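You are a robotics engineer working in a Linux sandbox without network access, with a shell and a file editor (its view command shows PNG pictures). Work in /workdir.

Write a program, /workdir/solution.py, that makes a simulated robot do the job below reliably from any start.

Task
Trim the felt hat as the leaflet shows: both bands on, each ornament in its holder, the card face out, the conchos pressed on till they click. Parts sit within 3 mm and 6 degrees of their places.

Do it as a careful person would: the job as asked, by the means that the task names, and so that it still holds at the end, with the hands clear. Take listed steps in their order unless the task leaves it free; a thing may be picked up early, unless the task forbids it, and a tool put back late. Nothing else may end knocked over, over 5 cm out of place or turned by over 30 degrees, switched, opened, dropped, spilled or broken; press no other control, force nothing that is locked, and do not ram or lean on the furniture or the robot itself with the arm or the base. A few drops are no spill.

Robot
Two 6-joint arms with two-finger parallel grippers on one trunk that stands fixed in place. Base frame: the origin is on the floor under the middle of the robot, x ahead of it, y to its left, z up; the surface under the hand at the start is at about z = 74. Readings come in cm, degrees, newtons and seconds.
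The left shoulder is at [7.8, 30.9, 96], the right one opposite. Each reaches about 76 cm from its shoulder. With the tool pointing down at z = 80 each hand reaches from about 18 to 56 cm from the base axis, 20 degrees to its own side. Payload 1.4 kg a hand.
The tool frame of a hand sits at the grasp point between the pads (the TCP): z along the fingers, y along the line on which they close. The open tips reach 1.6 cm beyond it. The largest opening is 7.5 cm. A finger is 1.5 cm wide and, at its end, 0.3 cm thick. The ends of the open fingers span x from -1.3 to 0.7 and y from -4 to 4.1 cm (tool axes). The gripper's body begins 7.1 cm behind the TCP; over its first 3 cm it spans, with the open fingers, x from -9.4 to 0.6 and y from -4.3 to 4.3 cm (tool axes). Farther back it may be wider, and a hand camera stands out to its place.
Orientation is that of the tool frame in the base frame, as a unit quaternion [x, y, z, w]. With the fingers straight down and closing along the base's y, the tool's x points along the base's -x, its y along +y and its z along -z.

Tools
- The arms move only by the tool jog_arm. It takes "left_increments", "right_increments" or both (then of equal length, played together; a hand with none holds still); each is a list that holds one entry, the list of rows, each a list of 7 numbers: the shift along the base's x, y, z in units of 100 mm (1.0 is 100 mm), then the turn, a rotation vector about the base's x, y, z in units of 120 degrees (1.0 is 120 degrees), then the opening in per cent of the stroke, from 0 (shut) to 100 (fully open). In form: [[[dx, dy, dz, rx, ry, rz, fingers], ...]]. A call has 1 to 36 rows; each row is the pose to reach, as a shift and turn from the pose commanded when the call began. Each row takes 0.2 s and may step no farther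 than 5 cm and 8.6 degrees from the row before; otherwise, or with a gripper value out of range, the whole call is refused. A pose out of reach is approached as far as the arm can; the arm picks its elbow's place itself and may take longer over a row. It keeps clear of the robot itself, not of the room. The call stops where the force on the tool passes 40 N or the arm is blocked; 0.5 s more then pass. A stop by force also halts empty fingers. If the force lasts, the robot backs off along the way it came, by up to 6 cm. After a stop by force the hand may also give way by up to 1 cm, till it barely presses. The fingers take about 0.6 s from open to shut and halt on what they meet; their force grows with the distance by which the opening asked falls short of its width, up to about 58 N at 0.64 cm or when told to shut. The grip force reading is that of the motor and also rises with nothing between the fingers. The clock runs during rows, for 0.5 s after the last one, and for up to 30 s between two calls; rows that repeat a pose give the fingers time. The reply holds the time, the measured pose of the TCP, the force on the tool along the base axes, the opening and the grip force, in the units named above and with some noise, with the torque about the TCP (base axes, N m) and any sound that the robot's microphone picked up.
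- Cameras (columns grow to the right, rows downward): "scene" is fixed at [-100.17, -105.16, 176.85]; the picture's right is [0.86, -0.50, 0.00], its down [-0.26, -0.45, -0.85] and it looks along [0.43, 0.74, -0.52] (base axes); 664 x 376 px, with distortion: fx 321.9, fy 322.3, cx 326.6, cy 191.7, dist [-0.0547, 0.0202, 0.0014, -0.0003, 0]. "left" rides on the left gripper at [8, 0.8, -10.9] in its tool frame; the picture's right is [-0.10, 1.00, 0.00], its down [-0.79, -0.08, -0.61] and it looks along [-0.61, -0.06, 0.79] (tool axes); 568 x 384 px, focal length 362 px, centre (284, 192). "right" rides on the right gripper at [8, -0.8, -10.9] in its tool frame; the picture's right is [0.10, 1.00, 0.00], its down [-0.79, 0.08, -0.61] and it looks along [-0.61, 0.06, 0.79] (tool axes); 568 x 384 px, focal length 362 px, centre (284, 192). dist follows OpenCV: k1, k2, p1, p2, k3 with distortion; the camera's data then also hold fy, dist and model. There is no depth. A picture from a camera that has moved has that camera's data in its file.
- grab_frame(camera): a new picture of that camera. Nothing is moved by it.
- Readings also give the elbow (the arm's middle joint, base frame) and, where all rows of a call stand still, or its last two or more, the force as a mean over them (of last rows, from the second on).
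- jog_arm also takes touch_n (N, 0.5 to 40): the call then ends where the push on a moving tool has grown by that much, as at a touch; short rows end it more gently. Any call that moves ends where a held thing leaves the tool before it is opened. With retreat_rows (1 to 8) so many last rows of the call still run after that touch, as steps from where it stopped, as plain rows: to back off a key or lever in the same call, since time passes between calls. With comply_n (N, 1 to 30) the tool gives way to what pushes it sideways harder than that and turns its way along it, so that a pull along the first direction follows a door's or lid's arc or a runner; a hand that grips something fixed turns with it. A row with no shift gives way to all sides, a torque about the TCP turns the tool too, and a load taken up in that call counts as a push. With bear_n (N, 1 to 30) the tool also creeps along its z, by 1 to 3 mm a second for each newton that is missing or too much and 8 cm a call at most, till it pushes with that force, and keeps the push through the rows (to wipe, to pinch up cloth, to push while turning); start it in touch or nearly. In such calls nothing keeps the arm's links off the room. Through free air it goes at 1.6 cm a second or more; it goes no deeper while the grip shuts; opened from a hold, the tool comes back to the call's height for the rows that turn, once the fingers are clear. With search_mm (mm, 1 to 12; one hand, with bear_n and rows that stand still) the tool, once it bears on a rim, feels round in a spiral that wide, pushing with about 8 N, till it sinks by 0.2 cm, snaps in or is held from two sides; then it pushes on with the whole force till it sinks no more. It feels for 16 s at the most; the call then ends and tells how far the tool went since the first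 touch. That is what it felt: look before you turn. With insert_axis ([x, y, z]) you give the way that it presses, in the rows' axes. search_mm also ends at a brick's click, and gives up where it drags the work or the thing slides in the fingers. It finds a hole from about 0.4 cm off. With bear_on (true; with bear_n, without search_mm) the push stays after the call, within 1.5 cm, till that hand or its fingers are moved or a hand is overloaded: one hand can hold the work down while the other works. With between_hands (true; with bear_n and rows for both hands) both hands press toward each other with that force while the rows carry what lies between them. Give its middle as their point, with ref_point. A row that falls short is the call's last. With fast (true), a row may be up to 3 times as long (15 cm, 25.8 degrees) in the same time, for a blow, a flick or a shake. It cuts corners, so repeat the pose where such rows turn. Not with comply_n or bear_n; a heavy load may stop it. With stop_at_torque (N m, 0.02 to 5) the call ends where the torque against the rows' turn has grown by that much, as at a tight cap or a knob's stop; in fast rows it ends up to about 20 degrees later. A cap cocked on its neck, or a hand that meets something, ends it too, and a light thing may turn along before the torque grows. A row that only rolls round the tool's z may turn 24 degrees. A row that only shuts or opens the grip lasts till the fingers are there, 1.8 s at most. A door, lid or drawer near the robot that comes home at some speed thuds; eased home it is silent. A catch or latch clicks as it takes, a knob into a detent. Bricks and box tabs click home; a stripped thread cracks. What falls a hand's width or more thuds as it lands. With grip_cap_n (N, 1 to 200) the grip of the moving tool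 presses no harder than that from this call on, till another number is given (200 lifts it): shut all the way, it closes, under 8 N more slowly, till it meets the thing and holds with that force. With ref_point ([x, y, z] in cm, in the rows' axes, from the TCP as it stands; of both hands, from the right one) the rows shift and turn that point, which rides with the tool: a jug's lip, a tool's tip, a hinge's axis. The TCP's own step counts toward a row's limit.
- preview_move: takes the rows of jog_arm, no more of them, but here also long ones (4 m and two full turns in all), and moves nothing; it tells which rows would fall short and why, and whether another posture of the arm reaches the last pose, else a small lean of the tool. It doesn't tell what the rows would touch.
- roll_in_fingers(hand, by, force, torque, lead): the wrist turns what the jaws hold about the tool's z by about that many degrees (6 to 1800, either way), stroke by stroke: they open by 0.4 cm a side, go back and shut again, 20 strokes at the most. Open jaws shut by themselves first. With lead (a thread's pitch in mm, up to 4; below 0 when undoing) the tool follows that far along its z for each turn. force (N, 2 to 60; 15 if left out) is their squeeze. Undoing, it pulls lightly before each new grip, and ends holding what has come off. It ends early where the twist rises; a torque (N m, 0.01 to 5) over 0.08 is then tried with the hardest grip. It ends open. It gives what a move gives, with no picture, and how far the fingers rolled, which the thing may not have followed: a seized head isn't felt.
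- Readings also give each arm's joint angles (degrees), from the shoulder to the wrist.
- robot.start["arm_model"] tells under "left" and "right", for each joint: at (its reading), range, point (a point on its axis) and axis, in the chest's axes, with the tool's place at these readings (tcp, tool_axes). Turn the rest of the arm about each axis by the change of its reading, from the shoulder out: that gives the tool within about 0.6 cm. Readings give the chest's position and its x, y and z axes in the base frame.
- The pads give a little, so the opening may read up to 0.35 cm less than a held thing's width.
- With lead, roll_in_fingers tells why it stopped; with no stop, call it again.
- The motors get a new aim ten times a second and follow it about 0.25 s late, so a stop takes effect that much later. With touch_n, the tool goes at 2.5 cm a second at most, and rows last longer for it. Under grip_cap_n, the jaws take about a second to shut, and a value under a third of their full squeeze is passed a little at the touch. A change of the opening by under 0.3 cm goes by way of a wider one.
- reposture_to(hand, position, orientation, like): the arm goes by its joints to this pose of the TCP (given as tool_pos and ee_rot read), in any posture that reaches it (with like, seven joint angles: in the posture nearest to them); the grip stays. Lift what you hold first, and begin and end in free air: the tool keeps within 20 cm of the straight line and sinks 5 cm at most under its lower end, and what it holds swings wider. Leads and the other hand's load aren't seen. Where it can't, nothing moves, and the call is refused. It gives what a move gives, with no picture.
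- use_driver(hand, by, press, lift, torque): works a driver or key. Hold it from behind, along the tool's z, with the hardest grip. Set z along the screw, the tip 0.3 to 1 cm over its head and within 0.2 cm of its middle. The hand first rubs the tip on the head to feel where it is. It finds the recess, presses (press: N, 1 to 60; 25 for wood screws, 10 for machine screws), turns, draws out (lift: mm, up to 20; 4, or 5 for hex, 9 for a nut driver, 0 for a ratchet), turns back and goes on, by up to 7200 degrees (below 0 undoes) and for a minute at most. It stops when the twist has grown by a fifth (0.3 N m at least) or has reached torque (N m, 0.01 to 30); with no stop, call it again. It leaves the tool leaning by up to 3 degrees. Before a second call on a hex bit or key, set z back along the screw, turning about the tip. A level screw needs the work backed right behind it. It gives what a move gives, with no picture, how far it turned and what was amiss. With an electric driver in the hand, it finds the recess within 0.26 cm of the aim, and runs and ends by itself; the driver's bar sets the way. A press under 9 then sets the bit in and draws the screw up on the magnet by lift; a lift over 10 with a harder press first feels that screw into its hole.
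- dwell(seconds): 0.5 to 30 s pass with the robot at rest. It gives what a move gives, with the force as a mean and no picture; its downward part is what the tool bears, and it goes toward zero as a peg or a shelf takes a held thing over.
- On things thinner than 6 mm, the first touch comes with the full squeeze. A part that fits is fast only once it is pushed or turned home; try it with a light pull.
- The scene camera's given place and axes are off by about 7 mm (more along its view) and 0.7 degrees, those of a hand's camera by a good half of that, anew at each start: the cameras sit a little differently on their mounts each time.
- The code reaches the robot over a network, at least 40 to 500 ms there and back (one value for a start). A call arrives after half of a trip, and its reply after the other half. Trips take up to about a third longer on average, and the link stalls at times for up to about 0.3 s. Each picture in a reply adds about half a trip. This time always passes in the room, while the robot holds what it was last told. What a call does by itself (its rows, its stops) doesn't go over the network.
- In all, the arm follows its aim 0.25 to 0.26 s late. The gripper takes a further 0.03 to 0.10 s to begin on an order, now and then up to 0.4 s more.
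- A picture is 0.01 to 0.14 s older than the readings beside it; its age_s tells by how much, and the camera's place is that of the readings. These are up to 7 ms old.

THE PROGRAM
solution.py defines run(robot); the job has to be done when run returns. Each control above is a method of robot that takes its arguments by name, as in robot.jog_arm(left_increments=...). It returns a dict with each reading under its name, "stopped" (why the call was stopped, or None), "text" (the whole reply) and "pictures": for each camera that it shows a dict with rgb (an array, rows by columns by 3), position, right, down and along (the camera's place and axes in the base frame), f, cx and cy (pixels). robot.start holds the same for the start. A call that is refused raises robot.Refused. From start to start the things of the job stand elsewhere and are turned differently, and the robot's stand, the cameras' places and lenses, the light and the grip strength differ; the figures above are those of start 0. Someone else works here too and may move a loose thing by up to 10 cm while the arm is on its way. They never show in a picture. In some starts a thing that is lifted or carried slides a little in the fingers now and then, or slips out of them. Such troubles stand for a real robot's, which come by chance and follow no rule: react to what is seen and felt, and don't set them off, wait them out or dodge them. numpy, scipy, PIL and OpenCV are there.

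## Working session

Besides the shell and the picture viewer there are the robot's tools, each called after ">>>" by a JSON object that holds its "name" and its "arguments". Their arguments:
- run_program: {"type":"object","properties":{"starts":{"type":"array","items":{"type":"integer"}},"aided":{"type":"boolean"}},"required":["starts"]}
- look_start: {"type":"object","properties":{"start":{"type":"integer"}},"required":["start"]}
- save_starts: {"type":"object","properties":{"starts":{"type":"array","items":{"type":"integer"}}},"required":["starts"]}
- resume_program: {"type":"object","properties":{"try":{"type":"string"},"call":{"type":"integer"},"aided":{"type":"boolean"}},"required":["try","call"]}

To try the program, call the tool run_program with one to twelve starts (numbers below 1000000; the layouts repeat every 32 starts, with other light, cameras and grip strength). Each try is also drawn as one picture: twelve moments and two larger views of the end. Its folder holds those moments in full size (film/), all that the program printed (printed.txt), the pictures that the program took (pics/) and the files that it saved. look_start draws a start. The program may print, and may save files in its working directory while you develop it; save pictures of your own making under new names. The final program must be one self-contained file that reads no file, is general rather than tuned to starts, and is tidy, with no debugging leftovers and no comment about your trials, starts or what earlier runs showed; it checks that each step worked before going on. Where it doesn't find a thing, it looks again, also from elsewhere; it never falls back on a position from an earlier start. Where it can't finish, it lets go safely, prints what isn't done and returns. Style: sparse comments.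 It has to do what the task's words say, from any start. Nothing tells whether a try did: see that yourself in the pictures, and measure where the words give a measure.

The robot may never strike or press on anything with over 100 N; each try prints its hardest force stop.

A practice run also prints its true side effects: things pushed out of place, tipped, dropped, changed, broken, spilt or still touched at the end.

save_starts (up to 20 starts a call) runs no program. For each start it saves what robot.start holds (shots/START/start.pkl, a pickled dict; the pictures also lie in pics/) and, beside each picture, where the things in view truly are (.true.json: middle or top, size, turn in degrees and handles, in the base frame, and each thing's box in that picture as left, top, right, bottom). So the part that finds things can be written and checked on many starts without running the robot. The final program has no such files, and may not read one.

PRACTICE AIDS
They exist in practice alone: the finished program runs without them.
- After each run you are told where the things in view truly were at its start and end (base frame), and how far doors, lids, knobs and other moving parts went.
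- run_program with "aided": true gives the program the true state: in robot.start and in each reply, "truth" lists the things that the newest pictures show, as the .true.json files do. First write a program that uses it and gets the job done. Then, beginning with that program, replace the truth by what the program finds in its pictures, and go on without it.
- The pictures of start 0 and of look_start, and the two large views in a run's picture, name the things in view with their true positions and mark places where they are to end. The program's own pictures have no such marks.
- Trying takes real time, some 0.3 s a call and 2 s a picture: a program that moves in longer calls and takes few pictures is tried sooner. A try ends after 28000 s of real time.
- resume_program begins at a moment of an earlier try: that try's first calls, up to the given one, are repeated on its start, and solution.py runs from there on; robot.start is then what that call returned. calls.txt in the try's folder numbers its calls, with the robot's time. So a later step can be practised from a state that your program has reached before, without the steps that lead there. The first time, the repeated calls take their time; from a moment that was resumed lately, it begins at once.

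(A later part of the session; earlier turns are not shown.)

View /workdir/tmp/a.png

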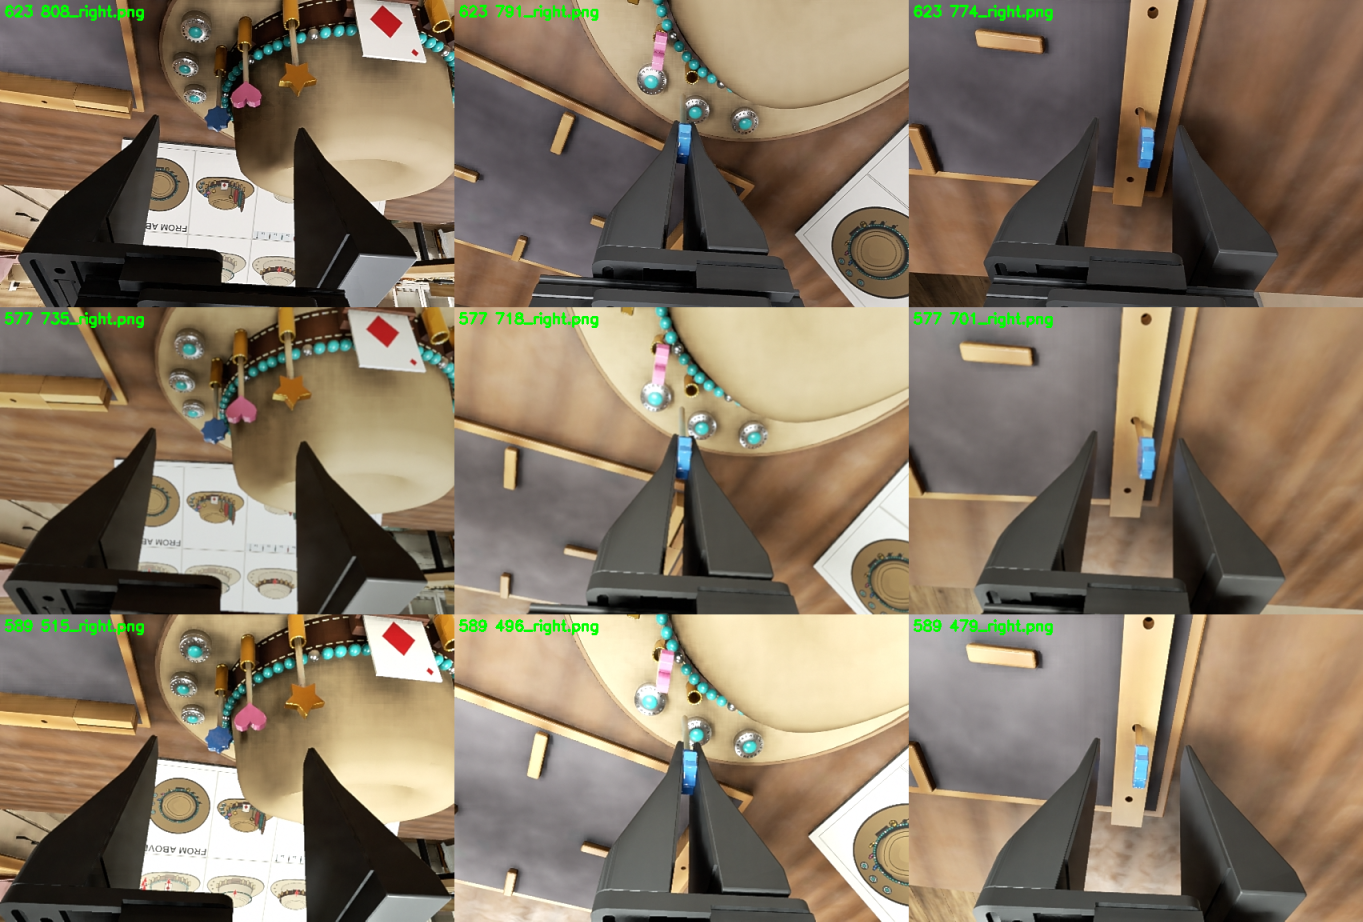

